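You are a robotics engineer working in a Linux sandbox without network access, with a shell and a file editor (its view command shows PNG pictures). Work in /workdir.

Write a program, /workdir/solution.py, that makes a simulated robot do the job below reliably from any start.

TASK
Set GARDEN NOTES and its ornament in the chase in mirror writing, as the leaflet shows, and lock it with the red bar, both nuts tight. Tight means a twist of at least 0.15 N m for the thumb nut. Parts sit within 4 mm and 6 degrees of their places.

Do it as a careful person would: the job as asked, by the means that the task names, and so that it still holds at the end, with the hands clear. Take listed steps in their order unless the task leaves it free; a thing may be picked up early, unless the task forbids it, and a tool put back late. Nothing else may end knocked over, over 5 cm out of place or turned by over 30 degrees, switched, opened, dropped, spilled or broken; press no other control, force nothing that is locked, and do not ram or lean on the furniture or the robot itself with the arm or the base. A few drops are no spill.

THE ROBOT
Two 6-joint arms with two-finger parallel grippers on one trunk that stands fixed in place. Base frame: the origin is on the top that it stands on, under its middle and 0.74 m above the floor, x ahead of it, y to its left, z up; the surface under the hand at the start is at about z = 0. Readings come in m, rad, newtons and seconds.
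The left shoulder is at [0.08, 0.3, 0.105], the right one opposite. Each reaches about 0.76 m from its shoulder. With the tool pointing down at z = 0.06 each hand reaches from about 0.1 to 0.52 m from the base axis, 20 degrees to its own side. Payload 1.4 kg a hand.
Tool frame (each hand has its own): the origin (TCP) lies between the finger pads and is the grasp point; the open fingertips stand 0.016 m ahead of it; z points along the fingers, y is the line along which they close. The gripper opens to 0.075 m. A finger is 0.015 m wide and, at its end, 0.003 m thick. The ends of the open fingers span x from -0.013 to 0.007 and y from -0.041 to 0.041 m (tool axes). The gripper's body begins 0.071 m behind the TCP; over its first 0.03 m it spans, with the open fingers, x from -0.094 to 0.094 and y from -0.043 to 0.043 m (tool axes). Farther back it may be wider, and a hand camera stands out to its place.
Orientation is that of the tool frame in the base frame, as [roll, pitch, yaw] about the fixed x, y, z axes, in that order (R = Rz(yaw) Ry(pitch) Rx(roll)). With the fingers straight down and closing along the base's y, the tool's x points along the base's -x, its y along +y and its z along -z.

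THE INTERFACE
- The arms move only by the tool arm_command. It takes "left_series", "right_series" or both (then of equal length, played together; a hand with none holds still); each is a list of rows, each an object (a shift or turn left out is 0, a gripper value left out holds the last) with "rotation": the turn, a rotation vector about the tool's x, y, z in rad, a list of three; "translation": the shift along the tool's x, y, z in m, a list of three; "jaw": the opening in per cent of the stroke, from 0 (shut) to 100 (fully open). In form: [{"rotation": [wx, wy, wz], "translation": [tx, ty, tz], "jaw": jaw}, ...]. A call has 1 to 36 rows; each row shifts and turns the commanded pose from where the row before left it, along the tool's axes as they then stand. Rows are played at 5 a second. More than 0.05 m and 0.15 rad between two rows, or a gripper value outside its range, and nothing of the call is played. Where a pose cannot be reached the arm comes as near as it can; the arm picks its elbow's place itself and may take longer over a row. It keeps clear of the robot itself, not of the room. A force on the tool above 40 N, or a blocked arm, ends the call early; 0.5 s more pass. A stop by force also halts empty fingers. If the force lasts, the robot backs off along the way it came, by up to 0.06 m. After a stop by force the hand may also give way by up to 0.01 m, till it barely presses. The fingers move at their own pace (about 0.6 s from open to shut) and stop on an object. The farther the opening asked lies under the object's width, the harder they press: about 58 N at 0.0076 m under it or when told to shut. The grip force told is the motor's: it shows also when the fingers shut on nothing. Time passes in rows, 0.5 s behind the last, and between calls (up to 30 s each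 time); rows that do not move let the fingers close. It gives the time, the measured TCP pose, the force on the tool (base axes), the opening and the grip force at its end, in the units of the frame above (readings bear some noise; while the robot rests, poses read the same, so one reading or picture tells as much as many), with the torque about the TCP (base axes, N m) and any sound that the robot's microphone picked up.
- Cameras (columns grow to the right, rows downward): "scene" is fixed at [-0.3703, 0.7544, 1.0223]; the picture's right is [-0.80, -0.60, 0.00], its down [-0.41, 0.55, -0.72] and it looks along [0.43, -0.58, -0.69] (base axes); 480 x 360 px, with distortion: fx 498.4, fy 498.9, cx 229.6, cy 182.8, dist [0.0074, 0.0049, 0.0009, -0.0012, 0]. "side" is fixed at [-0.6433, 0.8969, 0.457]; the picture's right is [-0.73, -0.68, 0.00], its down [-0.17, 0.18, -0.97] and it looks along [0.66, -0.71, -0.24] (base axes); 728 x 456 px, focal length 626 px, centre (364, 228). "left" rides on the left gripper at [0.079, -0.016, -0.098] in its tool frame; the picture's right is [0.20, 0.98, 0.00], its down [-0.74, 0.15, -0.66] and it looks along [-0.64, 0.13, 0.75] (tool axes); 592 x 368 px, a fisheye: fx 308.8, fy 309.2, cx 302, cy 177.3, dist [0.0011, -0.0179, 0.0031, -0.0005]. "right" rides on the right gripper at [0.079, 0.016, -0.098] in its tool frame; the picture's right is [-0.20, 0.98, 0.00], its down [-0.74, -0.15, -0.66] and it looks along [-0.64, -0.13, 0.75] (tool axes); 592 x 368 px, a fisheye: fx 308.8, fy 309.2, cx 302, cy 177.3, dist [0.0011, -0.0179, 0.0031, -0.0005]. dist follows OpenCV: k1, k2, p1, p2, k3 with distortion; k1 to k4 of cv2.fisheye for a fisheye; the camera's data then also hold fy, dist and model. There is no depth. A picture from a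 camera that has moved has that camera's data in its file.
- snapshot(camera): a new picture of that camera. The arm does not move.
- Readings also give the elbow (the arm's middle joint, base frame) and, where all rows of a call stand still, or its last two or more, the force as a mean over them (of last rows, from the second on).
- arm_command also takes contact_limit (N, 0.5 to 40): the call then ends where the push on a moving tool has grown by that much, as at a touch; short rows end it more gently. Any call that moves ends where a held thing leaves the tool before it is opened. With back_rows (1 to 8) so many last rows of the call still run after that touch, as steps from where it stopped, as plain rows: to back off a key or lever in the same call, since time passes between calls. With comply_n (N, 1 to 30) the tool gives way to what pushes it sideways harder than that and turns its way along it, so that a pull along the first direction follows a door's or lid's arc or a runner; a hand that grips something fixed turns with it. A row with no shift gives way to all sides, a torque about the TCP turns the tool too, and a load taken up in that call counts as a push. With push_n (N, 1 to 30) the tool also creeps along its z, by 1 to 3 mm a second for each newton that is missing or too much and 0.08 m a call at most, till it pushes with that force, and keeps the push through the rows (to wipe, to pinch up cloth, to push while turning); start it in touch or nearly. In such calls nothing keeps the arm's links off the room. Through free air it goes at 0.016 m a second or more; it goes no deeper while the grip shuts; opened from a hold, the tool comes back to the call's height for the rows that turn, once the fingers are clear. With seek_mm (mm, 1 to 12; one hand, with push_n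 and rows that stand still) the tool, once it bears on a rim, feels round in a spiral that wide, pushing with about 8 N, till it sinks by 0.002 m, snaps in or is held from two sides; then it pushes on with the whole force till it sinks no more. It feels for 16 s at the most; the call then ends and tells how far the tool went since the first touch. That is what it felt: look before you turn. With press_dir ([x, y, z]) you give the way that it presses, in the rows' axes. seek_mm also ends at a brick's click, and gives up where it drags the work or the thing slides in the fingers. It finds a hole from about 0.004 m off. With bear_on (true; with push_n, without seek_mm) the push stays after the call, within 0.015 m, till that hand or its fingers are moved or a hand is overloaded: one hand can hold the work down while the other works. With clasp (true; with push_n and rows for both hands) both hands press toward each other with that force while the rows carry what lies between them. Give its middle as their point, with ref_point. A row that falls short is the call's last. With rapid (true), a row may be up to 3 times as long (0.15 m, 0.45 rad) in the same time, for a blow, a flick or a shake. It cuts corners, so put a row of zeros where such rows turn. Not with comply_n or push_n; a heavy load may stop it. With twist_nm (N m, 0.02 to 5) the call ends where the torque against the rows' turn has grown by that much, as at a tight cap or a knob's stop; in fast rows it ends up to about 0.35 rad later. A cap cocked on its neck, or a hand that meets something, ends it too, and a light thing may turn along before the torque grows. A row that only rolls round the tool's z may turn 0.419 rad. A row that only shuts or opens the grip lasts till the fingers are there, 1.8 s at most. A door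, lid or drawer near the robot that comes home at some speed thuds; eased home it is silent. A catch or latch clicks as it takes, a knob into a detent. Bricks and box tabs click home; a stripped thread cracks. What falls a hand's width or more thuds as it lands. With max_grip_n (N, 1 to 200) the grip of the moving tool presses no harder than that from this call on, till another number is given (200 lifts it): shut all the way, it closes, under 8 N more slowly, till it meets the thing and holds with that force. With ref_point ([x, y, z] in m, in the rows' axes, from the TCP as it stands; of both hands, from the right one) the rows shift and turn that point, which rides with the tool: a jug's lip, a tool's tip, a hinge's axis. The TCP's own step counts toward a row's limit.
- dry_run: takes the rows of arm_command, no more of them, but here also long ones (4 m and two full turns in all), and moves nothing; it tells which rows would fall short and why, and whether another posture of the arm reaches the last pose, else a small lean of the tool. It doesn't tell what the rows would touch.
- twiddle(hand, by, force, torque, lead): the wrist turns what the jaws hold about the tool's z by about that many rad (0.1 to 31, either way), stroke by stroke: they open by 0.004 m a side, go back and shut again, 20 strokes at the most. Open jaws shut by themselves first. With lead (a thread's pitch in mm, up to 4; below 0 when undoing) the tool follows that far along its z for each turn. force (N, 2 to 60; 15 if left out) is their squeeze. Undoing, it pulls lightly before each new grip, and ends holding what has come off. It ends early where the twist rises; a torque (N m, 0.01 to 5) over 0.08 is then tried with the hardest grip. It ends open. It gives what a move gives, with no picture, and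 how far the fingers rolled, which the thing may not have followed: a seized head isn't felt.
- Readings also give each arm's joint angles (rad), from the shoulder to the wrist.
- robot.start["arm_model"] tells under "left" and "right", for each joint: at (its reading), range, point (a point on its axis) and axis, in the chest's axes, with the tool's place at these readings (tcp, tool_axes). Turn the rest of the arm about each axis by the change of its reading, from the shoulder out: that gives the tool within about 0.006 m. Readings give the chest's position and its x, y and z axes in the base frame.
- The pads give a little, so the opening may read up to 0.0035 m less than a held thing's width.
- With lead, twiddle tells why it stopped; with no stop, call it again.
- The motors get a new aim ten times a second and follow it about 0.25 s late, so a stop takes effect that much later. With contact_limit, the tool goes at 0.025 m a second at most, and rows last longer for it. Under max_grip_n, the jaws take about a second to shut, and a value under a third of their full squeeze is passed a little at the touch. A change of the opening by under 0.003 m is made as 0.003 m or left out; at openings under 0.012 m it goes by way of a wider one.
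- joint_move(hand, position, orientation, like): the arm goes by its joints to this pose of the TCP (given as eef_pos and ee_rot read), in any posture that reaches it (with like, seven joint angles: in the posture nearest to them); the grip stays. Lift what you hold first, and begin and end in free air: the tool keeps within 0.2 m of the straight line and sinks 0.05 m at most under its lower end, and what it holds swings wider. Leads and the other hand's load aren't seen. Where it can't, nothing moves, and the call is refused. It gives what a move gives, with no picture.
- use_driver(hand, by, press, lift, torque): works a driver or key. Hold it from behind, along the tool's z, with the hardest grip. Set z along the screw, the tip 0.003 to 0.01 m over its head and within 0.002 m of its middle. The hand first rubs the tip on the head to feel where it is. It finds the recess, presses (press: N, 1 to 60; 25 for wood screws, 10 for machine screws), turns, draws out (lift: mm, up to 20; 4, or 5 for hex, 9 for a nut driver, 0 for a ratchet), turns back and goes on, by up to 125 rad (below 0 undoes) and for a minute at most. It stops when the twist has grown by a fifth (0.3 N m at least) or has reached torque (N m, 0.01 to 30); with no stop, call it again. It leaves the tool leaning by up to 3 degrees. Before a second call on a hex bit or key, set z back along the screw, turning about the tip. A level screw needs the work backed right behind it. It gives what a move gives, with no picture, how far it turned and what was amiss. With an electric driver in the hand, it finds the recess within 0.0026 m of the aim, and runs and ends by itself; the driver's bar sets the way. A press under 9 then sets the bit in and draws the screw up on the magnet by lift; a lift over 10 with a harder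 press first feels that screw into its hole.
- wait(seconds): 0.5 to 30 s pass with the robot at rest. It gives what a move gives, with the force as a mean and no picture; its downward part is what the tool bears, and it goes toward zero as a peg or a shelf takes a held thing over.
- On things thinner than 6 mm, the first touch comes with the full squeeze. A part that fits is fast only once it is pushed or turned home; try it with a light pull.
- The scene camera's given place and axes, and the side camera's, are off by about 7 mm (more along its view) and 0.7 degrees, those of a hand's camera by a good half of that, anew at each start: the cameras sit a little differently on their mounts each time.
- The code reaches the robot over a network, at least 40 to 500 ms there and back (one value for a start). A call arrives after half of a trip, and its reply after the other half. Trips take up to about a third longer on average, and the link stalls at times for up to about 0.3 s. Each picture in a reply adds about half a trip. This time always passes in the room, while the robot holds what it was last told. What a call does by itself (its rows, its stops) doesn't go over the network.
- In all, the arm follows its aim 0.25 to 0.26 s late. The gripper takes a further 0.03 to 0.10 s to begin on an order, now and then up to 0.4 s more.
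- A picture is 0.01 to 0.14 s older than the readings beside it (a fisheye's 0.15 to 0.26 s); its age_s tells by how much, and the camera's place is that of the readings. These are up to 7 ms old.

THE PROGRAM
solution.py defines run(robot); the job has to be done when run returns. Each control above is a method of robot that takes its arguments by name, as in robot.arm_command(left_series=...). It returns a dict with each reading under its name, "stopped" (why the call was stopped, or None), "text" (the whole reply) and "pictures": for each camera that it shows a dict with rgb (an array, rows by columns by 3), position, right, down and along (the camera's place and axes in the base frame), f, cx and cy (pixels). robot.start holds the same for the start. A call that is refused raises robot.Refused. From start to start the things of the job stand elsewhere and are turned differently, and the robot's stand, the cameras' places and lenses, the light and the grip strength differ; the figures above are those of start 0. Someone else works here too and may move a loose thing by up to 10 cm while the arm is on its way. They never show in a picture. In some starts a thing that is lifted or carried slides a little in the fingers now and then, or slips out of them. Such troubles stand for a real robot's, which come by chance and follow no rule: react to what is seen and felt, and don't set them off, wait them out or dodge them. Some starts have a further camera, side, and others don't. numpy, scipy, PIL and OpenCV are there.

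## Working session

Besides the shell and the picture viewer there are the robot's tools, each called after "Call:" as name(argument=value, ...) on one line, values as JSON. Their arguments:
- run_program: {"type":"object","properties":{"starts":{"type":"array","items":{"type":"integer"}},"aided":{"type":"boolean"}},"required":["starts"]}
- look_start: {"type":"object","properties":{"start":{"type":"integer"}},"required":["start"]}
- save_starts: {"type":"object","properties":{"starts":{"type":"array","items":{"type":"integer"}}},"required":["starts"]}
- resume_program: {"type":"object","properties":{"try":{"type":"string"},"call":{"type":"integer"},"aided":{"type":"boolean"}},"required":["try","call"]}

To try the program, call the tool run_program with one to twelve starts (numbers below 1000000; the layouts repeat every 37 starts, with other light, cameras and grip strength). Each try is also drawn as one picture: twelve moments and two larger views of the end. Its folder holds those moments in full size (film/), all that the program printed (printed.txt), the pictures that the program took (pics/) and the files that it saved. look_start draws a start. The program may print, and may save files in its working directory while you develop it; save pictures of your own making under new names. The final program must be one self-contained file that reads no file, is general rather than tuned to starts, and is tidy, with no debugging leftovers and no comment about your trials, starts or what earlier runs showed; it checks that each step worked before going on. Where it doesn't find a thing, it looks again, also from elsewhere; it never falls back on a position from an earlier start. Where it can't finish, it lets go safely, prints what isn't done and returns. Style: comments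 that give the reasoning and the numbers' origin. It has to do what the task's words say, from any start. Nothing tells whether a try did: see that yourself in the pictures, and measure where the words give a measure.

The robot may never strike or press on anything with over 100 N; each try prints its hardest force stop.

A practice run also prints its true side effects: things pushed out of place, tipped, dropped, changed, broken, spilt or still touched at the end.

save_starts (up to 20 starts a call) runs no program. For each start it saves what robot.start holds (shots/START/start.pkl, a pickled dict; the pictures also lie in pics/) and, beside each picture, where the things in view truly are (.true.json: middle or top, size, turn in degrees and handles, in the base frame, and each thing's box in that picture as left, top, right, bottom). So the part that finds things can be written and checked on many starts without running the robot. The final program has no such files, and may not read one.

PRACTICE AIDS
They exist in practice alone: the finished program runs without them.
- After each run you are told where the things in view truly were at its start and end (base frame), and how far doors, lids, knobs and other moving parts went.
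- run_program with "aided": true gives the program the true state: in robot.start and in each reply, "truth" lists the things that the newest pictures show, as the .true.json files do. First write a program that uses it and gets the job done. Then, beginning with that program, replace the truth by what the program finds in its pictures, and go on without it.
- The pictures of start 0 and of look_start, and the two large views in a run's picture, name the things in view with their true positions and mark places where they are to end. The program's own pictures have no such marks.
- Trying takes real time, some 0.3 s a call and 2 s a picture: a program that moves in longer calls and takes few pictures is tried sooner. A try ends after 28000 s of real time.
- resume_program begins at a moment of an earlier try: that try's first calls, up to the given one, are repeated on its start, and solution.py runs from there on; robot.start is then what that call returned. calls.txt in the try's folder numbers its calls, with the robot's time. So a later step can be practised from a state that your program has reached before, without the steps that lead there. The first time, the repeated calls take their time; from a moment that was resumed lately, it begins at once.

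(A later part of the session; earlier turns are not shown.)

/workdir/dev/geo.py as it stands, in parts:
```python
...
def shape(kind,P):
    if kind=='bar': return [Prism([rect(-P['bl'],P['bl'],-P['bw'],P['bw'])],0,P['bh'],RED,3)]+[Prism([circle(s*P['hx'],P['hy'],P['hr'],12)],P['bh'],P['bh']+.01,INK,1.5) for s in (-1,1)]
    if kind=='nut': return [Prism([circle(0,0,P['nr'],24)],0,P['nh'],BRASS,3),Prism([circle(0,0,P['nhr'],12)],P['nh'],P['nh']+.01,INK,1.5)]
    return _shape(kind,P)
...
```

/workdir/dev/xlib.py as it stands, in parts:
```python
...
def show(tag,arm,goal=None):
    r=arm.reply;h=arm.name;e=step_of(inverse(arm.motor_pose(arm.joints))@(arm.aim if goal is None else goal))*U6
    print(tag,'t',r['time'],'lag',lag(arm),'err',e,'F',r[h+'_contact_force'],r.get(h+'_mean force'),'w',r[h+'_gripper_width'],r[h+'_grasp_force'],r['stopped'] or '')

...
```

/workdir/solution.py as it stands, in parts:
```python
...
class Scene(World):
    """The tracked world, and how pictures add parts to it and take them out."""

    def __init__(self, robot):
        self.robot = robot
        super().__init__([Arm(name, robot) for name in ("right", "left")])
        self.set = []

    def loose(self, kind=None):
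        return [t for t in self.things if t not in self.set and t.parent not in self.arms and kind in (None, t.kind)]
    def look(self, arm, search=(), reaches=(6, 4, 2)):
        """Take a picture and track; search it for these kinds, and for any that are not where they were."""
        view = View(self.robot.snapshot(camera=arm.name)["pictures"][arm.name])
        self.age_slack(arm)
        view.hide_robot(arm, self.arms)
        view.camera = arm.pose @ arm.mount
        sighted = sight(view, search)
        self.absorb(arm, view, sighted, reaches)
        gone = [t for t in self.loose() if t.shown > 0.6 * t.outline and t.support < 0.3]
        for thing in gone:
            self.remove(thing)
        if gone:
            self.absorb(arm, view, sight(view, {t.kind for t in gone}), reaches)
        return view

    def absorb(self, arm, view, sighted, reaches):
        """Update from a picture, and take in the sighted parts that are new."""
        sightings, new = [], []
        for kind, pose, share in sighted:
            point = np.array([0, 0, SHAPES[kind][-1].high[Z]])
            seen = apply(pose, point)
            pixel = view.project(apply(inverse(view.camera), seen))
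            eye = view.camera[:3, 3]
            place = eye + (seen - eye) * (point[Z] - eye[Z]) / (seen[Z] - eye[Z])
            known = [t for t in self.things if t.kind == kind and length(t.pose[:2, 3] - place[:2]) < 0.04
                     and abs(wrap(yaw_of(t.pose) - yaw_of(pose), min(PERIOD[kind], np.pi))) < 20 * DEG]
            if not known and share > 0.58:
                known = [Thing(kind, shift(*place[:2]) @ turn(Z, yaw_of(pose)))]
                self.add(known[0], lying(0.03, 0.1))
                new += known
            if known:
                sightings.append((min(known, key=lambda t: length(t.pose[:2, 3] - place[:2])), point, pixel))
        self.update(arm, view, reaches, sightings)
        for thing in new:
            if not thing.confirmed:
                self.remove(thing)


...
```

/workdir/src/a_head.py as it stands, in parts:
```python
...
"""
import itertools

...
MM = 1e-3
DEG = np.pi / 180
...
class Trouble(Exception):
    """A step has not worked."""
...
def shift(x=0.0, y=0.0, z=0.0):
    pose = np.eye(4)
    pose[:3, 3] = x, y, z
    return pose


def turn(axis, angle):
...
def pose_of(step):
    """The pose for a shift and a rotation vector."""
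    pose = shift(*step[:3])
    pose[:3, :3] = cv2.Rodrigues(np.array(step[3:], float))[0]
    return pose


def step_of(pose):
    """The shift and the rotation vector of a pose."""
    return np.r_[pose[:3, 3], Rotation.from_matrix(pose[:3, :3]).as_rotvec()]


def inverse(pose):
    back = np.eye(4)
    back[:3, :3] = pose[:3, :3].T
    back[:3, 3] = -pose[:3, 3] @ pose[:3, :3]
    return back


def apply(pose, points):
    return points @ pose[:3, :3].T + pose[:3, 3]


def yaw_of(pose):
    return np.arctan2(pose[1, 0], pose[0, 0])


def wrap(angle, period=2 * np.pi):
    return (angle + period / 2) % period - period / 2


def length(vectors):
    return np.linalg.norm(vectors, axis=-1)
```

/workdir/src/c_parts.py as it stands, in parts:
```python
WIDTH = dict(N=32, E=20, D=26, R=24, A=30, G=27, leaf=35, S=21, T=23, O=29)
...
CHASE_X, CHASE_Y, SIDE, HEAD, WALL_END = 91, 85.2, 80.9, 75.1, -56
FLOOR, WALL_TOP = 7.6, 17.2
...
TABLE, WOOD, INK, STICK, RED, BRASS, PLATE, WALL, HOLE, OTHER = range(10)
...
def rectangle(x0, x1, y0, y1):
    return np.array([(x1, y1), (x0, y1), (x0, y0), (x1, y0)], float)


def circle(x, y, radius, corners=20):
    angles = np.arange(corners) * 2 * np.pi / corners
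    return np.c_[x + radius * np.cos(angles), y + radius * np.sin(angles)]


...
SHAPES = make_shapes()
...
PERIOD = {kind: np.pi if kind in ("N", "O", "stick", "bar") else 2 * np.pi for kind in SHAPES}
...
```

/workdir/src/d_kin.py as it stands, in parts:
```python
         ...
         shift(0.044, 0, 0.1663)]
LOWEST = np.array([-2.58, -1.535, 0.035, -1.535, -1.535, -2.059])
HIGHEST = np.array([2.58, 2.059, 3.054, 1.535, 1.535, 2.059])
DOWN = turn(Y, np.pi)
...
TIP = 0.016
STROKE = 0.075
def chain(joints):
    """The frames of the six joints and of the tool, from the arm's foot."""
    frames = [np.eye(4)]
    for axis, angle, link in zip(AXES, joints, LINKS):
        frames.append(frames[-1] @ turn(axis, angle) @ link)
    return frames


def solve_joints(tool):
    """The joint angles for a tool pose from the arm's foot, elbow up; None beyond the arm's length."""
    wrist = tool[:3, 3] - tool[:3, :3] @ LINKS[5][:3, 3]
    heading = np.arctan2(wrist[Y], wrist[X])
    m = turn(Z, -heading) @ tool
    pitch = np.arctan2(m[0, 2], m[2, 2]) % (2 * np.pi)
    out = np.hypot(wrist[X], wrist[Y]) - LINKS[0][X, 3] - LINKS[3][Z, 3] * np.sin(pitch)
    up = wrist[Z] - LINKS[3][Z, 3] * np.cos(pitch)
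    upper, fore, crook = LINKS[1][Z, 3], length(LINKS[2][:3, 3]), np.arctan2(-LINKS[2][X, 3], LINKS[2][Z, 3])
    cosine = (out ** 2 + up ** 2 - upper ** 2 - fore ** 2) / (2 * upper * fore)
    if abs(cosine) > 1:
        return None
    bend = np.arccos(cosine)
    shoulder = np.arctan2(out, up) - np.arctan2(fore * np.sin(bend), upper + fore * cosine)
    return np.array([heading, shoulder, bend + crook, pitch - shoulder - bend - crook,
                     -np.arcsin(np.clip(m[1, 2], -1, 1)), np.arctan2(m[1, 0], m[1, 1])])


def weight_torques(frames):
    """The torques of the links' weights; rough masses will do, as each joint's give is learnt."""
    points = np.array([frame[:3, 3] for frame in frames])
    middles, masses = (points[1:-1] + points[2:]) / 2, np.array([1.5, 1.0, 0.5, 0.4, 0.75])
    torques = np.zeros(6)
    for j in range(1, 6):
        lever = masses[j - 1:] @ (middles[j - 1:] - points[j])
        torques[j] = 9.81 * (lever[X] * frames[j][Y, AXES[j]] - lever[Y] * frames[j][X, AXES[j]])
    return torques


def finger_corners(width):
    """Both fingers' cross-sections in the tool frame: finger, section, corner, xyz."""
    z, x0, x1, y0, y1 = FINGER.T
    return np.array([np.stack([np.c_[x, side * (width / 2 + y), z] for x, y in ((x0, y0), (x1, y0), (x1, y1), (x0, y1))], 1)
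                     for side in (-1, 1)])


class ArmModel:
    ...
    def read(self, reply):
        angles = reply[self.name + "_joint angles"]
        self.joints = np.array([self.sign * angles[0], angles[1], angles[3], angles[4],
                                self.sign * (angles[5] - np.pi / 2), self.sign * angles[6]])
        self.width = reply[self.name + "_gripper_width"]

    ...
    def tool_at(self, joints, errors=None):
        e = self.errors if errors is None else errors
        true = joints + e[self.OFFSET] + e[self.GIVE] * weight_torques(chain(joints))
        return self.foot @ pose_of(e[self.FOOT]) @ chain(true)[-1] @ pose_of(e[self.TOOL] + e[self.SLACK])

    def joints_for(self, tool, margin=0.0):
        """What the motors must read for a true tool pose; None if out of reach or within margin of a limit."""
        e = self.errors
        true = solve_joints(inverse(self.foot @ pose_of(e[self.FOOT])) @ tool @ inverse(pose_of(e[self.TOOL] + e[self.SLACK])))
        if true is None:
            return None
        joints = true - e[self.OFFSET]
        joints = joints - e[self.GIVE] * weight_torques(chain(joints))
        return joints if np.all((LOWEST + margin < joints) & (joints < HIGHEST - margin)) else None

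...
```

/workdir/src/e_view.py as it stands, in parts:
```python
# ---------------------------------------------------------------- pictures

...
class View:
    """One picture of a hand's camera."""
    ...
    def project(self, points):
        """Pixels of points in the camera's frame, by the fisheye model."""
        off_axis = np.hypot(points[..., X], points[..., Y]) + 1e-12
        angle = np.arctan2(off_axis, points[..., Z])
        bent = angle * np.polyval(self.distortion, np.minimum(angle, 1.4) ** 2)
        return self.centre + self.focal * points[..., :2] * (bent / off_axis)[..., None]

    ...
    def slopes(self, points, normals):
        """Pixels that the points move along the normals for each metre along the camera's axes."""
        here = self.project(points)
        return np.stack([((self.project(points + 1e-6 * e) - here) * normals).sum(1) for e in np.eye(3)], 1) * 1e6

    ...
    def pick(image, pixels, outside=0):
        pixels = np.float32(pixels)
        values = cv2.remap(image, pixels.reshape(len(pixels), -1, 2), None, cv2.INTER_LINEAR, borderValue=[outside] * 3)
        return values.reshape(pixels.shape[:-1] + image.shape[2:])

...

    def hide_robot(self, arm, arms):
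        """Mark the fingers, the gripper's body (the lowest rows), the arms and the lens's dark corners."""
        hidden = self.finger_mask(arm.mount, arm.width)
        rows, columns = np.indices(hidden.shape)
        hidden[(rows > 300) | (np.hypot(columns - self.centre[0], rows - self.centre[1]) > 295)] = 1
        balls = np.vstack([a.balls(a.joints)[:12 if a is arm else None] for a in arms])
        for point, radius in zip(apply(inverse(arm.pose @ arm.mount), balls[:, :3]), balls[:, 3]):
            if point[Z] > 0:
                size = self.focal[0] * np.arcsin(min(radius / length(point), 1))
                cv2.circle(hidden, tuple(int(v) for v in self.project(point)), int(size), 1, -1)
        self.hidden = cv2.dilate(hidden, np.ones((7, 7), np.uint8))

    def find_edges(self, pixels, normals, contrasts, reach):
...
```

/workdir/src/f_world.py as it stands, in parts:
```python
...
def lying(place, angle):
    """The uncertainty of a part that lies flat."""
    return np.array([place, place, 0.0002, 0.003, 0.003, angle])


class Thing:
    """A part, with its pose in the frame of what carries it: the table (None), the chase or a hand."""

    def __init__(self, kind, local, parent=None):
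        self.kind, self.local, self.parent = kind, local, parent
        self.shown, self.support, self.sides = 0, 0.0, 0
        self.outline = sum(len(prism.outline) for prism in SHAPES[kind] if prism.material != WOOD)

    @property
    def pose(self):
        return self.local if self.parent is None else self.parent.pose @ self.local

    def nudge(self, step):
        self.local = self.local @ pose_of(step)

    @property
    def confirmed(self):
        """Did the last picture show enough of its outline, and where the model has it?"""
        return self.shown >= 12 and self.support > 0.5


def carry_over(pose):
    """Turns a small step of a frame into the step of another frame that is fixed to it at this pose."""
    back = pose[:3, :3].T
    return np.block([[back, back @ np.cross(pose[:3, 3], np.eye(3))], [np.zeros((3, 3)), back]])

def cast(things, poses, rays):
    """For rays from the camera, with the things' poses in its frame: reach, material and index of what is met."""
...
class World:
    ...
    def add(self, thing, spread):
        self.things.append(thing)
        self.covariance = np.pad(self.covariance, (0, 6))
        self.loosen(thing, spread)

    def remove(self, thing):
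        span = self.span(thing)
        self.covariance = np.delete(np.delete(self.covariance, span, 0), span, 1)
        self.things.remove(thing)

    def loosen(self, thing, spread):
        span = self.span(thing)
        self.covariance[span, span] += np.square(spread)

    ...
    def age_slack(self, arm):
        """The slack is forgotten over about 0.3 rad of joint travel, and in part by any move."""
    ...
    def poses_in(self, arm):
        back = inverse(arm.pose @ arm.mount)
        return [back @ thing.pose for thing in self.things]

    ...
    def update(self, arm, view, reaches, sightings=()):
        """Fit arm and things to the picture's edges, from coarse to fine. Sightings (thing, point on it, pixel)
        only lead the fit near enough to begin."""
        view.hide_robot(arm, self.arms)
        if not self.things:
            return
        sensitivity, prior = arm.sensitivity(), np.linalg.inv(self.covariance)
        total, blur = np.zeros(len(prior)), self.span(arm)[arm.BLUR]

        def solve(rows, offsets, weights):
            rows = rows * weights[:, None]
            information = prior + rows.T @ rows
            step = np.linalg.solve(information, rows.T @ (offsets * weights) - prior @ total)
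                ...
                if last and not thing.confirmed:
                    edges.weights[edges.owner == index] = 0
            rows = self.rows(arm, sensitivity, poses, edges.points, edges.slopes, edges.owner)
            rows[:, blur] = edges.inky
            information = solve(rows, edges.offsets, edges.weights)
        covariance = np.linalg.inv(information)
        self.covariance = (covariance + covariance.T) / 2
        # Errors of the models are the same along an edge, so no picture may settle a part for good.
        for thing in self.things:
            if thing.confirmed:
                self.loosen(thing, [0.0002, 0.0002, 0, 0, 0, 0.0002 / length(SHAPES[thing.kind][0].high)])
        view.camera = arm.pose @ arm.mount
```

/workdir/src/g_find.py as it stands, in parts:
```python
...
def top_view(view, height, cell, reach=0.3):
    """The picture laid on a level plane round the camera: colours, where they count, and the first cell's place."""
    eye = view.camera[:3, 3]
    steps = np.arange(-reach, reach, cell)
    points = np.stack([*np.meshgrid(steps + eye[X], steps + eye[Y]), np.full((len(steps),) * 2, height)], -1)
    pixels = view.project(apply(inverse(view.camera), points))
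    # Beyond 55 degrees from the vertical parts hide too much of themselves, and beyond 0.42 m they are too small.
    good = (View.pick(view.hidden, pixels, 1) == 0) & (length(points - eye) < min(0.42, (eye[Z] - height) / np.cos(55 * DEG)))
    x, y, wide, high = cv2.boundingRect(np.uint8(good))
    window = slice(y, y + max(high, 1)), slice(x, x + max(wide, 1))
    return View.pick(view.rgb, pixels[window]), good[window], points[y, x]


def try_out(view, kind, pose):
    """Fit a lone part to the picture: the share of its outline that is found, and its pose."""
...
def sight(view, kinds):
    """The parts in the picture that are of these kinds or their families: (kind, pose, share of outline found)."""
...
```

View /tmp/m1.png

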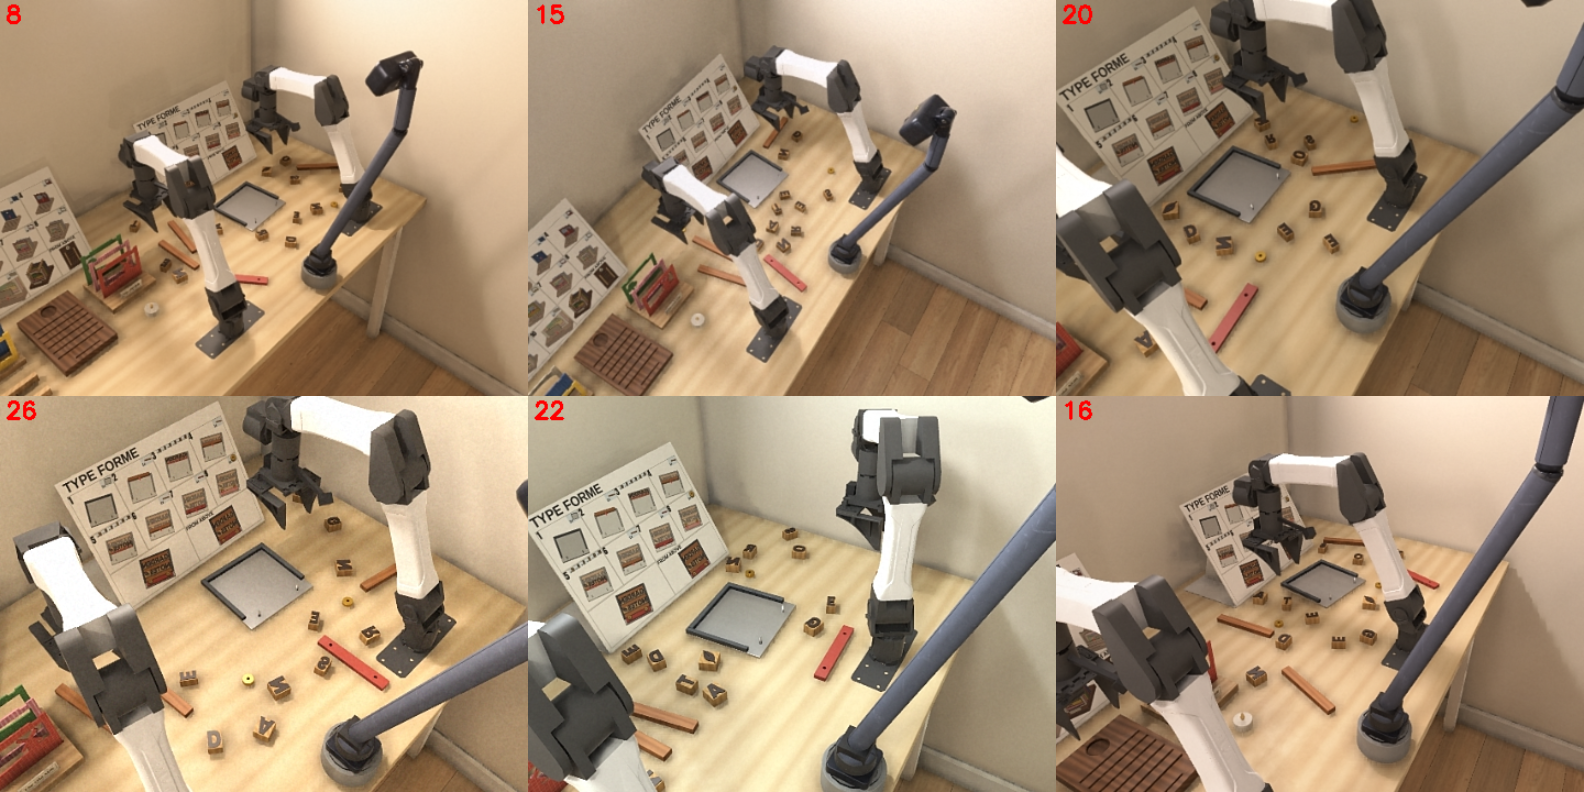

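```bash
cd /workdir; python3 - <<'E'
p='src/d_kin.py';s=open(p).read()
s=s.replace('''LOWEST = np.array([-2.58, -1.535, 0.035, -1.535, -1.535, -2.059])''','''# The elbow is kept from stretching out (0.24), where it would hardly move the hand any more.
LOWEST = np.array([-2.58, -1.535, 0.5, -1.535, -1.535, -2.059])''')
s=s.replace('''elbow up; None beyond the arm's length."""''','''elbow up, limits aside."""''')
s=s.replace('''    cosine = (out ** 2 + up ** 2 - upper ** 2 - fore ** 2) / (2 * upper * fore)
    if abs(cosine) > 1:
        return None
''','''    cosine = max(-1, min(1, (out ** 2 + up ** 2 - upper ** 2 - fore ** 2) / (2 * upper * fore)))
''')
i=s.index('    def joints_for(');j=s.index('    @property\n    def pose')
s=s[:i]+'''    def joints_for(self, tool):
        """What the motors must read for a true tool pose."""
        e = self.errors
        true = solve_joints(inverse(self.foot @ pose_of(e[self.FOOT])) @ tool @ inverse(pose_of(e[self.TOOL] + e[self.SLACK])))
        joints = true - e[self.OFFSET]
        return joints - e[self.GIVE] * weight_torques(chain(joints))

'''+s[j:]
s=s.replace('''def weight_torques(''','''def leeway(joints):
    """How far each joint is from its nearer limit."""
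    return np.minimum(joints - LOWEST, HIGHEST - joints)


def weight_torques(''')
open(p,'w').write(s)

p='src/e_view.py';s=open(p).read()
s=s.replace('''    def hide_robot(self, arm, arms):''','''    def hide_robot(self, arm, arms=()):''')
s=s.replace('''        balls = np.vstack([a.balls(a.joints)[:12 if a is arm else None] for a in arms])
        for point, radius in zip(apply(inverse(arm.pose @ arm.mount), balls[:, :3]), balls[:, 3]):
            if point[Z] > 0:
                size = self.focal[0] * np.arcsin(min(radius / length(point), 1))
                cv2.circle(hidden, tuple(int(v) for v in self.project(point)), int(size), 1, -1)
        self.hidden = cv2.dilate(hidden, np.ones((7, 7), np.uint8))
''','''        for other in arms:
            balls = other.balls(other.joints)[:12 if other is arm else None]
            for point, radius in zip(apply(inverse(arm.pose @ arm.mount), balls[:, :3]), balls[:, 3]):
                if point[Z] > 0:
                    size = self.focal[0] * np.arcsin(min(radius / length(point), 1))
                    cv2.circle(hidden, tuple(int(v) for v in self.project(point)), int(size), 1, -1)
        self.hidden = cv2.dilate(hidden, np.ones((7, 7), np.uint8))

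    def shows(self, points, camera):
        """The pixels of a grid of points, and which of them show well from this camera pose.

        Beyond 55 degrees from the vertical parts hide too much of themselves, and beyond 0.42 m they are too small."""
        pixels, rays = self.project(apply(inverse(camera), points)), points - camera[:3, 3]
        near = length(rays) < np.minimum(0.42, -rays[..., Z] / np.cos(55 * DEG))
        return pixels, near & (self.pick(self.hidden, pixels, 1) == 0)
''')
open(p,'w').write(s)

p='src/g_find.py';s=open(p).read()
i=s.index('    pixels = view.project(apply(inverse(view.camera), points))\n    # Beyond');j=s.index('    x, y, wide, high = cv2.boundingRect(np.uint8(good))')
s=s[:i]+'    pixels, good = view.shows(points, view.camera)\n'+s[j:]
open(p,'w').write(s)

p='src/f_world.py';s=open(p).read()
s=s.replace("self.shown, self.support, self.sides = 0, 0.0, 0\n","self.shown, self.support, self.sides = 0, 0.0, 0\n        self.seen_from = []\n")
s=s.replace('''        return self.shown >= 12 and self.support > 0.5
''','''        return self.shown >= 12 and self.support > 0.5

    @property
    def sure(self):
        """Seen from two places 4 cm apart; a part in one of the leaflet's drawings would not keep its place."""
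        return len(self.seen_from) > 1 and length(np.ptp(self.seen_from, axis=0)) > 0.04
''')
s=s.replace('''        for thing in self.things:
            if thing.confirmed:
                self.loosen(thing, [0.0002, 0.0002, 0, 0, 0, 0.0002 / length(SHAPES[thing.kind][0].high)])
        view.camera = arm.pose @ arm.mount
''','''        view.camera = arm.pose @ arm.mount
        for thing in self.things:
            if thing.confirmed:
                self.loosen(thing, [0.0002, 0.0002, 0, 0, 0, 0.0002 / length(SHAPES[thing.kind][0].high)])
                thing.seen_from.append(view.camera[:3, 3])
''')
s=s.replace('''        view.hide_robot(arm, self.arms)
        if not self.things:''','''        if not self.things:''')
open(p,'w').write(s)
E
cat > src/h_move.py <<'E'
# ---------------------------------------------------------------- moving

# How far each joint rests from its aim through friction, as its readings show.
DEAD_BAND = np.array([2.5, 6, 5, 9.5, 6.5, 10]) * 1e-3


def line(start, end, pace):
    """Poses from start to end in steps of at most pace, and of 3.5 rad for each metre of it."""
    step = step_of(inverse(start) @ end)
    count = int(max(length(step[:3]), length(step[3:]) / 3.5) / pace) + 1
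    return [start @ pose_of(step * (i + 1) / count) for i in range(count)]


def raised(pose, height):
    return shift(z=height) @ pose


class Arm(ArmModel):
    """Moves a hand to true poses."""

    def __init__(self, name, robot):
        super().__init__(name)
        self.robot, self.reply, self.held = robot, robot.start, None
        self.read(robot.start)
        self.aim, self.trim = self.motor_pose(self.joints), np.zeros(6)

    def motor_pose(self, joints):
        return self.foot @ chain(joints)[-1]

    def reset_aim(self):
        """Rows count from the commanded pose, which is not known at the start or after a stop; so set it anew."""
        self.aim = self.motor_pose(self.joints)
        try:
            self.read(self.robot.joint_move(hand=self.name, position=self.aim[:3, 3].tolist(),
                                            orientation=Rotation.from_matrix(self.aim[:3, :3]).as_euler("xyz").tolist(),
                                            like=list(self.reply[self.name + "_joint angles"])))
        except self.robot.Refused as refusal:
            print("The aim could not be set anew:", refusal)

    def play(self, aims=(), jaw=None, rest=0, **options):
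        """Send the motors through these poses, one to a row. Returns why they stopped early, or None."""
        aims = list(aims)
        aims += [aims[-1] if aims else self.aim] * rest
        for first in range(0, len(aims), 36):
            rows = []
            for aim in aims[first:first + 36]:
                step = step_of(inverse(self.aim) @ aim)
                rows.append({"translation": step[:3].tolist(), "rotation": step[3:].tolist()})
                self.aim = aim
            if jaw is not None:
                rows[0]["jaw"] = float(np.clip(jaw / STROKE * 100, 0, 100))
            self.reply = self.robot.arm_command(**{self.name + "_series": rows}, **options)
            self.read(self.reply)
            if self.reply["stopped"] or "push_n" in options:
                self.reset_aim()
                break
        return self.reply["stopped"]

    def aims_for(self, postures, pace):
        aims = [self.aim]
        for joints in postures:
            aims += line(aims[-1], self.motor_pose(joints + self.trim), pace)
        return aims[1:]

    def reach(self, tool):
        joints = self.joints_for(tool)
        if leeway(joints).min() < 0:
            raise Trouble(f"the {self.name} hand can't reach there")
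        return joints

    def glide(self, *tools, pace=0.02, **options):
        """Go straight from one true pose to the next."""
        return self.play(self.aims_for(map(self.reach, tools), pace), **options)

    def shake(self, tool, strength=1.8):
        """Go there and shake the joints ever less, so that friction leaves them near their aims."""
        joints = self.reach(tool)
        shakes = [joints + DEAD_BAND * size * (-1) ** i for i, size in enumerate(np.linspace(strength, 0.8, 6))]
        return self.play(self.aims_for([joints, *shakes, joints], 0.02))

    def settle(self, tool, within=0.0015, tries=4):
        """In free air: the joints stick about 1 mm off at random, so shake again till the hand is near enough."""
        for _ in range(tries):
            if self.shake(tool):
                raise Trouble(self.reply["stopped"])
            error = length((self.pose - tool)[:3, 3] * [1, 1, 0.7])
            if error < 0.006:
                self.trim = 0.9 * self.trim + 0.3 * (self.reach(tool) - self.joints)
            if error < within:
                return
        if error > 0.005:
            raise Trouble(f"the {self.name} hand stays {error / MM:.0f} mm short")

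    def arc(self, tool, dip):
        """Postures on a way round the arm's foot to this pose, drawn in by dip, with what it holds kept level."""
        ends = []
        for pose in (self.pose, tool):
            x, y, z = pose[:3, 3] - self.foot[:3, 3]
            heading, yaw = np.arctan2(y, x), np.arctan2(-pose[0, 1], pose[1, 1])
            lean = step_of(turn(Z, -yaw) @ pose @ DOWN)[3:]
            ends.append(np.r_[np.hypot(x, y), heading, z, wrap(yaw - heading), lean])
        change = np.abs(ends[1] - ends[0])
        count = int(max(change[0] + 2 * dip + 0.3 * change[1], change[2], (change[1] + change[3]) / 3.5) / 0.035) + 3
        postures = []
        for share in np.linspace(0, 1, count + 1)[1:]:
            radius, heading, z, roll, *lean = ends[0] + (ends[1] - ends[0]) * share
            radius -= min(dip * min(1, 3.5 * share, 3.5 - 3.5 * share), max(0, radius - 0.2))
            pose = self.foot @ turn(Z, heading) @ shift(radius, 0, z) @ turn(Z, roll) @ pose_of([0, 0, 0, *lean]) @ DOWN
            postures.append(np.clip(self.joints_for(pose), LOWEST + 0.02, HIGHEST - 0.02))
        return postures


E
cat > src/i_look.py <<'E'
# ---------------------------------------------------------------- looking

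# The table within the arms' reach, as a map with a cell for each centimetre.
CELL, CORNER = 0.01, np.array([-0.1, -0.9])
GRID = np.stack([*np.meshgrid(CORNER[X] + CELL * np.arange(90), CORNER[Y] + CELL * np.arange(180)), np.zeros((180, 90))], -1)


def disc(radius):
    return cv2.getStructuringElement(cv2.MORPH_ELLIPSE, (2 * round(radius / CELL) + 1,) * 2)


def on_map(image, points, outside=0):
    return View.pick(image, (points[..., :2] - CORNER) / CELL, outside)


def footprint(kind, margin=0.0):
    x, y = SHAPES[kind][0].high[:2] + margin
    return np.c_[rectangle(-x, x, -y, y), np.zeros(4)]


def crown(kind):
    return np.array([0, 0, SHAPES[kind][-1].high[Z]])


class Scene(World):
    """The tracked world, and how pictures add parts to it and take them out."""

    def __init__(self, robot):
        super().__init__([Arm(name, robot) for name in ("right", "left")])
        self.robot, self.views, self.fixed = robot, {}, []
        # Where parts have lain, where the table is seen to be bare (above 0) or not, and what is worth a look.
        self.used, self.bare = np.zeros(GRID.shape[:2], np.uint8), np.zeros(GRID.shape[:2], np.float32)
        self.interest = np.zeros(GRID.shape[:2])

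    def of_kind(self, kind):
        return [thing for thing in self.things if thing.kind == kind]

    def loose(self):
        return [t for t in self.things if t.kind != "chase" and t not in self.fixed and t.parent not in self.arms]

    def mind(self, place, radius, weight):
        self.interest += weight * (length(GRID[..., :2] - place[:2]) < radius)

    def lose(self, thing):
        """It is not where it was; it can have been moved by 10 cm."""
        self.mind(thing.pose[:3, 3], 0.13, 3)
        self.remove(thing)

    def snapshot(self, arm):
        return View(self.robot.snapshot(camera=arm.name)["pictures"][arm.name])

    def look(self, arm, search=(), reaches=(6, 4, 2)):
        """Take a picture and track; search it for these kinds, and for any that are not where they were."""
        view = self.views[arm] = self.snapshot(arm)
        self.age_slack(arm)
        view.hide_robot(arm, self.arms)
        view.camera = arm.pose @ arm.mount
        self.absorb(arm, view, sight(view, search), reaches)
        gone = [t for t in self.loose() if t.shown > 0.6 * t.outline and t.support < 0.3]
        for thing in gone:
            self.lose(thing)
        if gone:
            self.absorb(arm, view, sight(view, {thing.kind for thing in gone}), reaches)
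        self.chart(arm, view)
        return view

    def chart(self, arm, view):
        """Enter in the maps what the picture shows."""
        pixels, good = view.shows(GRID, view.camera)
        self.interest[cv2.erode(np.uint8(good), disc(0.02)) > 0] *= 0.3
        covered = np.zeros(good.shape, np.uint8)
        covered[good] = cast(self.things, self.poses_in(arm), view.rays(pixels[good]))[2] >= 0
        good &= cv2.dilate(covered, disc(CELL)) == 0
        r, g, b = cv2.split(View.pick(cv2.blur(view.rgb, (3, 3)), pixels))
        plain = (np.abs(r - b) < 0.11 * (r + b)) & (np.abs(r - g) < 0.05 * (r + g))
        self.bare = np.clip(self.bare + np.float32(good * (2 * plain - 1)), -2, 2)
        for thing in self.things:
            if thing.sure and thing.parent is None:
                corners = (apply(thing.pose, footprint(thing.kind))[:, :2] - CORNER) / CELL
                cv2.fillConvexPoly(self.used, np.int32(np.rint(corners)), 1)

    def pair_up(self, arm, view, sighted):
        """Which known thing is each sighted part? All pairs must agree on how far the arm errs."""
        poses, sensitivity, pairs = self.poses_in(arm), arm.sensitivity(), []
        for number, (kind, pose, _) in enumerate(sighted):
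            pixel = view.project(apply(inverse(view.camera) @ pose, crown(kind)))
            for thing in self.of_kind(kind):
                index = self.things.index(thing)
                points = np.tile(apply(poses[index], crown(kind)), (2, 1))
                rows = self.rows(arm, sensitivity, poses, points, view.slopes(points, np.eye(2)), np.full(2, index))
                near = length(pixel - view.project(points[0])) < 12 + 3 * np.sqrt(np.trace(rows @ self.covariance @ rows.T))
                if near and abs(wrap(yaw_of(thing.pose) - yaw_of(pose), min(PERIOD[kind], np.pi))) < 15 * DEG:
                    pairs.append((number, thing, pixel, (on_plane(view, pixel, thing) - thing.pose[:3, 3])[:2]))
        groups = [([pair for pair in pairs if length(pair[3] - off) < 0.022], length(off)) for *_, off in pairs]
        return max(groups, key=lambda group: len(group[0]) - group[1], default=[[]])[0]

    def absorb(self, arm, view, sighted, reaches):
        """Update from a picture, and take in the sighted parts that are new."""
        pairs, first = self.pair_up(arm, view, sighted), view.camera
        self.update(arm, view, reaches, [(thing, crown(thing.kind), pixel) for _, thing, pixel, _ in pairs])
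        new = []
        for kind, pose, share in sighted:
            pose = view.camera @ inverse(first) @ pose
            pixel = view.project(apply(inverse(view.camera) @ pose, crown(kind)))
            thing = Thing(kind, turn(Z, yaw_of(pose)))
            thing.local[:2, 3] = on_plane(view, pixel, thing)[:2]
            if share > 0.58 and self.admit(thing, pixel, share, view):
                new.append((thing, crown(kind), pixel))
        if new:
            self.update(arm, view, reaches, new)
        for thing, _, _ in new:
            if not thing.confirmed:
                self.remove(thing)

    def admit(self, thing, pixel, share, view):
        """Add a sighted part, unless a known one at its place fits the picture as well."""
        if thing.kind == "chase" and self.of_kind("chase"):
            return False
        rivals = [t for t in self.things if "chase" not in (t.kind, thing.kind)
                  and length((on_plane(view, pixel, t) - t.pose[:3, 3])[:2]) < 0.016]
        for rival in rivals:
            if rival not in self.loose() or rival.confirmed and try_out(view, rival.kind, rival.pose)[0] > share - 0.05:
                return False
        for rival in rivals:
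            self.remove(rival)
        for chase in self.of_kind("chase"):
            # What lies within the chase's outline lies on its floor.
            raised_thing = Thing(thing.kind, shift(z=FLOOR * MM))
            local = inverse(chase.pose) @ shift(*on_plane(view, pixel, raised_thing)[:2]) @ turn(Z, yaw_of(thing.pose))
            if np.all(np.abs(local[:2, 3]) < np.array([SIDE, CHASE_Y]) * MM):
                thing.parent, thing.local = chase, shift(*local[:2, 3], FLOOR * MM) @ turn(Z, yaw_of(local))
        self.add(thing, lying(0.03, 0.1))
        return True


def on_plane(view, pixel, thing):
    """Where a pixel's ray meets the level of the thing's top."""
    eye, ray = view.camera[:3, 3], view.camera[:3, :3] @ view.rays(pixel)
    return eye + ray * (apply(thing.pose, crown(thing.kind))[Z] - eye[Z]) / ray[Z]


E
cat > src/j_plan.py <<'E'
# ---------------------------------------------------------------- planning

# Parts are carried with their feet this high, which clears the type in the chase (31 mm).
CARRY = 0.045
# The jaws open by this much more than a part's width.
OPENING = 0.012
# What setting a part down and taking it anew may cost, in the points that risks are counted in below.
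REGRASP = 3
# How high the fingertips stay over a part's foot (mm): over the sticks for a block, on the knurled head for a nut.
TIP_HEIGHT = dict.fromkeys(WIDTH, 14) | dict(stick=5, bar=3, nut=6)
# The gripper's body as the task gives it, and the camera and the wrist behind it.
BODY = np.array([(x, y, z) for x in (-94, -47, 0, 47, 94) for y in (-43, 43) for z in (-71, -101)]
                + [(x, y, z) for x, z in ((115, -100), (-85, -166)) for y in (-35, 35)]) * MM
# The camera post at the base's origin, as balls.
POST = np.array([(0, 0, z, 0.05 if z < 0.1 else 0.03) for z in np.arange(0, 0.5, 0.03)])

Grip = namedtuple("Grip", "pose span tilt quarter")
Move = namedtuple("Move", "cost arm thing symmetry grip spot")


def grip_on(kind, quarter=0, tilt=0.0):
    """The tool's pose on a part, turned by so many quarters and tilted about the closing line."""
    # Tilted, a corner of the fingertip (7 mm from its middle) comes lowest.
    height = (TIP_HEIGHT[kind] + 7 * abs(np.sin(tilt))) * MM
    pose = shift(z=height) @ turn(Z, quarter * np.pi / 2) @ turn(Y, tilt) @ DOWN @ shift(z=-TIP)
    return Grip(pose, 2 * SHAPES[kind][0].high[X if quarter % 2 else Y], tilt, quarter)


def grips_on(kind):
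    quarters = range(4) if kind in WIDTH else [0] if kind == "nut" else [0, 2]
    return [grip_on(kind, quarter, tilt * DEG) for quarter in quarters for tilt in range(-32, 33, 8)]


def symmetries(kind):
    return [turn(Z, angle) for angle in np.arange(0, 6.2, max(PERIOD[kind], 30 * DEG))]


@functools.cache
def finger_points(opening):
    """Points on the outer faces of the fingers' lower 38 mm."""
    sections = finger_corners(opening)[:, 1:5, 2:]
    edges = np.concatenate([np.linspace(sections[:, i], sections[:, i + 1], 4)[:-1] for i in range(3)])
    return np.linspace(edges[:, :, 0], edges[:, :, 1], 6).reshape(-1, 3)


def outline_points(kind):
    corners = footprint(kind)
    return np.linspace(corners, np.roll(corners, 1, 0), 4 if length(corners[0]) < 0.04 else 12).reshape(-1, 3)


def gap(balls, others):
    return (length(balls[:, None, :3] - others[:, :3]) - balls[:, None, 3] - others[:, 3]).min()


def posture(heading, shoulder, side=0):
    """The hand high over the table; with side 1 or -1 it is turned and leant so that its camera looks down."""
    return np.array([heading, shoulder, 1.63 - shoulder, 1.5, -side * 25 * DEG, side * 90 * DEG])


PARKED = posture(0, -0.5)


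class Room:
    """What a hand has to keep clear of, as the scene now stands, and the ways to move a part through it."""

    def __init__(self, scene, moving=None):
        self.scene = scene
        boxes = [(thing.pose, prism.low, prism.high) for thing in scene.things for prism in SHAPES[thing.kind]
                 if thing is not moving and thing.parent not in scene.arms and prism.material != HOLE]
        boxes += [(raised(arm.foot, -0.105), [-0.105, -0.04, 0], [0.105, 0.04, 0.008]) for arm in scene.arms]
        self.backs = np.array([inverse(pose) for pose, _, _ in boxes])
        self.low, self.high = (np.array([box[i] for box in boxes])[:, None] for i in (1, 2))
        # The leaflet, a wall and other things stand round the parts. No picture tells how tall they are, so the
        # hand keeps over the area that the parts were spread on, or near the robot, as far as it can.
        self.area = cv2.morphologyEx(np.pad(scene.used, 30), cv2.MORPH_CLOSE, disc(0.14))[30:-30, 30:-30]
        home = (GRID[..., X] < 0.2) & (np.abs(GRID[..., Y]) < 0.4)
        self.outside = cv2.distanceTransform(np.uint8((self.area == 0) & ~home), cv2.DIST_L2, 5) * CELL
        self.parked = {arm: np.vstack([POST] + [a.balls(PARKED) for a in scene.arms if a is not arm]) for arm in scene.arms}

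    def clearance(self, points):
        local = points @ self.backs[:, :3, :3].transpose(0, 2, 1) + self.backs[:, None, :3, 3]
        return np.maximum(self.low - local, local - self.high).max(2).min()

    def straying(self, points):
        """How far points go beyond the parts' area. High up, the room over the arms' start is free as well."""
        aloft = (points[:, Z] > 0.15) & (points[:, X] < 0.45) & (np.abs(points[:, Y]) < 0.42)
        return (on_map(self.outside, points, 1)[:, None].ravel() * ~aloft).max()

    def risk(self, arm, joints, tool, points=None):
        """Points for a posture: for parts near the given points or the body, for straying, for nearing the robot."""
        body, balls = apply(tool, BODY), arm.balls(joints)
        clear = self.clearance(body if points is None else np.vstack([body, apply(tool, points)]))
        apart = min(gap(balls[6:], self.parked[arm]), gap(balls[18:], balls[:9]) + 0.02)
        return (max(0, 0.005 - clear) / 0.002) ** 2 + (max(0, self.straying(body) - 0.02) / 0.025) ** 2 \
            + (max(0, 0.02 - apart) / 0.015) ** 2

    def cost(self, arm, tool, opening=None):
        """Points for working at a pose and rising from it. Without an opening the fingers are not minded."""
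        joints = arm.joints_for(tool)
        if leeway(joints).min() < 0.04:
            return np.inf
        spare = np.minimum(leeway(joints), leeway(arm.joints_for(raised(tool, CARRY))))
        if spare.min() < 0.04:
            return np.inf
        strain = (max(0, 0.2 - spare.min()) / 0.12) ** 2 + (max(0, 0.6 - spare[2]) / 0.25) ** 2
        return strain + self.risk(arm, joints, tool, finger_points(round(opening, 3)) if opening else None)

    def way(self, arm, tool):
        """The postures of the safest of several arcs to a pose."""
        points = finger_points(round(arm.width, 3))[:24]
        if arm.held:
            points = np.vstack([points, apply(arm.held.local, outline_points(arm.held.kind))])
        best = np.inf, None
        for dip in (0, 0.05, 0.1, 0.16):
            if best[0] > 6 * dip:
                postures = arm.arc(tool, dip)
                risks = [self.risk(arm, joints, arm.tool_at(joints), points) for joints in postures[:-1]]
                best = min(best, (6 * dip + 0.3 * sum(risks), postures), key=lambda entry: entry[0])
        return best[1]

    def taking(self, arm, kind, pose, grip):
        """The least cost of this grip on a part, and the turn of the part's symmetry for it."""
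        costs = [(self.cost(arm, pose @ same @ grip.pose, grip.span + OPENING), same) for same in symmetries(kind)]
        cost, same = min(costs, key=lambda entry: entry[0])
        return cost + (grip.tilt / (20 * DEG)) ** 2 + 0.5 * (grip.quarter % 2), same

    def spots(self, kind, start, end):
        """Free places on the table for a part, each with the detour by it, the shortest first."""
        free = (self.area > 0) & (cv2.erode(self.scene.bare, disc(0.02)) >= 0) & (length(GRID[..., :2]) > 0.11)
        places = GRID[::2, ::2][free[::2, ::2]]
        detours = length(places - start[:3, 3]) + length(places - end[:3, 3])
        outline, free = outline_points(kind), np.float32(free)
        for index in np.argsort(detours):
            for angle in np.arange(0, 6.2 if kind != "nut" else 0.1, 30 * DEG):
                spot = shift(*places[index]) @ turn(Z, angle)
                points = apply(spot, outline) + [0, 0, 0.004]
                if self.clearance(points) > 0.018 and on_map(free, points).min() > 0.5:
                    yield spot, 3 * detours[index]

    def setting_down(self, arm, spot, grip):
        return self.cost(arm, spot @ grip.pose, grip.span + OPENING)

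    def next_move(self, thing, finals, goal, banned):
        """The best move of a part: to its goal, or first to a spot where it lies better or the other hand gets it.

        finals: (cost, arm, grip) for each way of setting it in at the goal."""
        takes = {}
        for arm, grip in itertools.product(self.scene.arms, grips_on(thing.kind)):
            cost, same = self.taking(arm, thing.kind, thing.pose, grip)
            key = arm, grip.quarter, grip.tilt
            if cost < np.inf:
                takes[key] = Move(cost + 3 * banned.count(key), arm, thing, same, grip, None)
        moves = [move._replace(cost=move.cost + cost) for cost, arm, grip in finals
                 for move in [takes.get((arm, grip.quarter, grip.tilt))] if move]
        best = min(moves, key=lambda move: move.cost, default=Move(np.inf, *[None] * 5))
        firsts = few_best(takes.values(), lambda move: (move.cost, move.arm, move.grip))
        lasts = few_best(finals, lambda final: (final[0] + (final[2].tilt / (20 * DEG)) ** 2, *final[1:]))
        if not firsts or not lasts:
            return best
        least = REGRASP + firsts[0].cost + min(cost for cost, _, _ in lasts) - 3 * length((thing.pose - goal)[:3, 3])
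        for spot, detour in self.spots(thing.kind, thing.pose, goal):
            if least + detour + 0.5 > best.cost:
                break
            first = min((move._replace(cost=move.cost + self.setting_down(move.arm, spot, move.grip), spot=spot)
                         for move in firsts), key=lambda move: move.cost)
            total = first.cost + REGRASP + detour - 3 * length((thing.pose - goal)[:3, 3])
            if total < best.cost:
                total += min(cost + self.taking(arm, thing.kind, spot, grip)[0] for cost, arm, grip in lasts)
            if total < best.cost:
                best = first._replace(cost=total)
        return best


def few_best(entries, describe):
    """The cheapest entry for each arm and way round, upright or tilted, if it is within 3 points of the best."""
    chosen, entries = {}, sorted(entries, key=lambda entry: describe(entry)[0])
    for entry in entries:
        cost, arm, grip = describe(entry)
        if cost < describe(entries[0])[0] + 3:
            chosen.setdefault((arm, grip.quarter, np.sign(grip.tilt)), entry)
    return list(chosen.values())[:6]


E
sed -i 's/^import itertools/import functools\nimport itertools\nfrom collections import namedtuple/' src/a_head.py
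```

```text
(no output)
```

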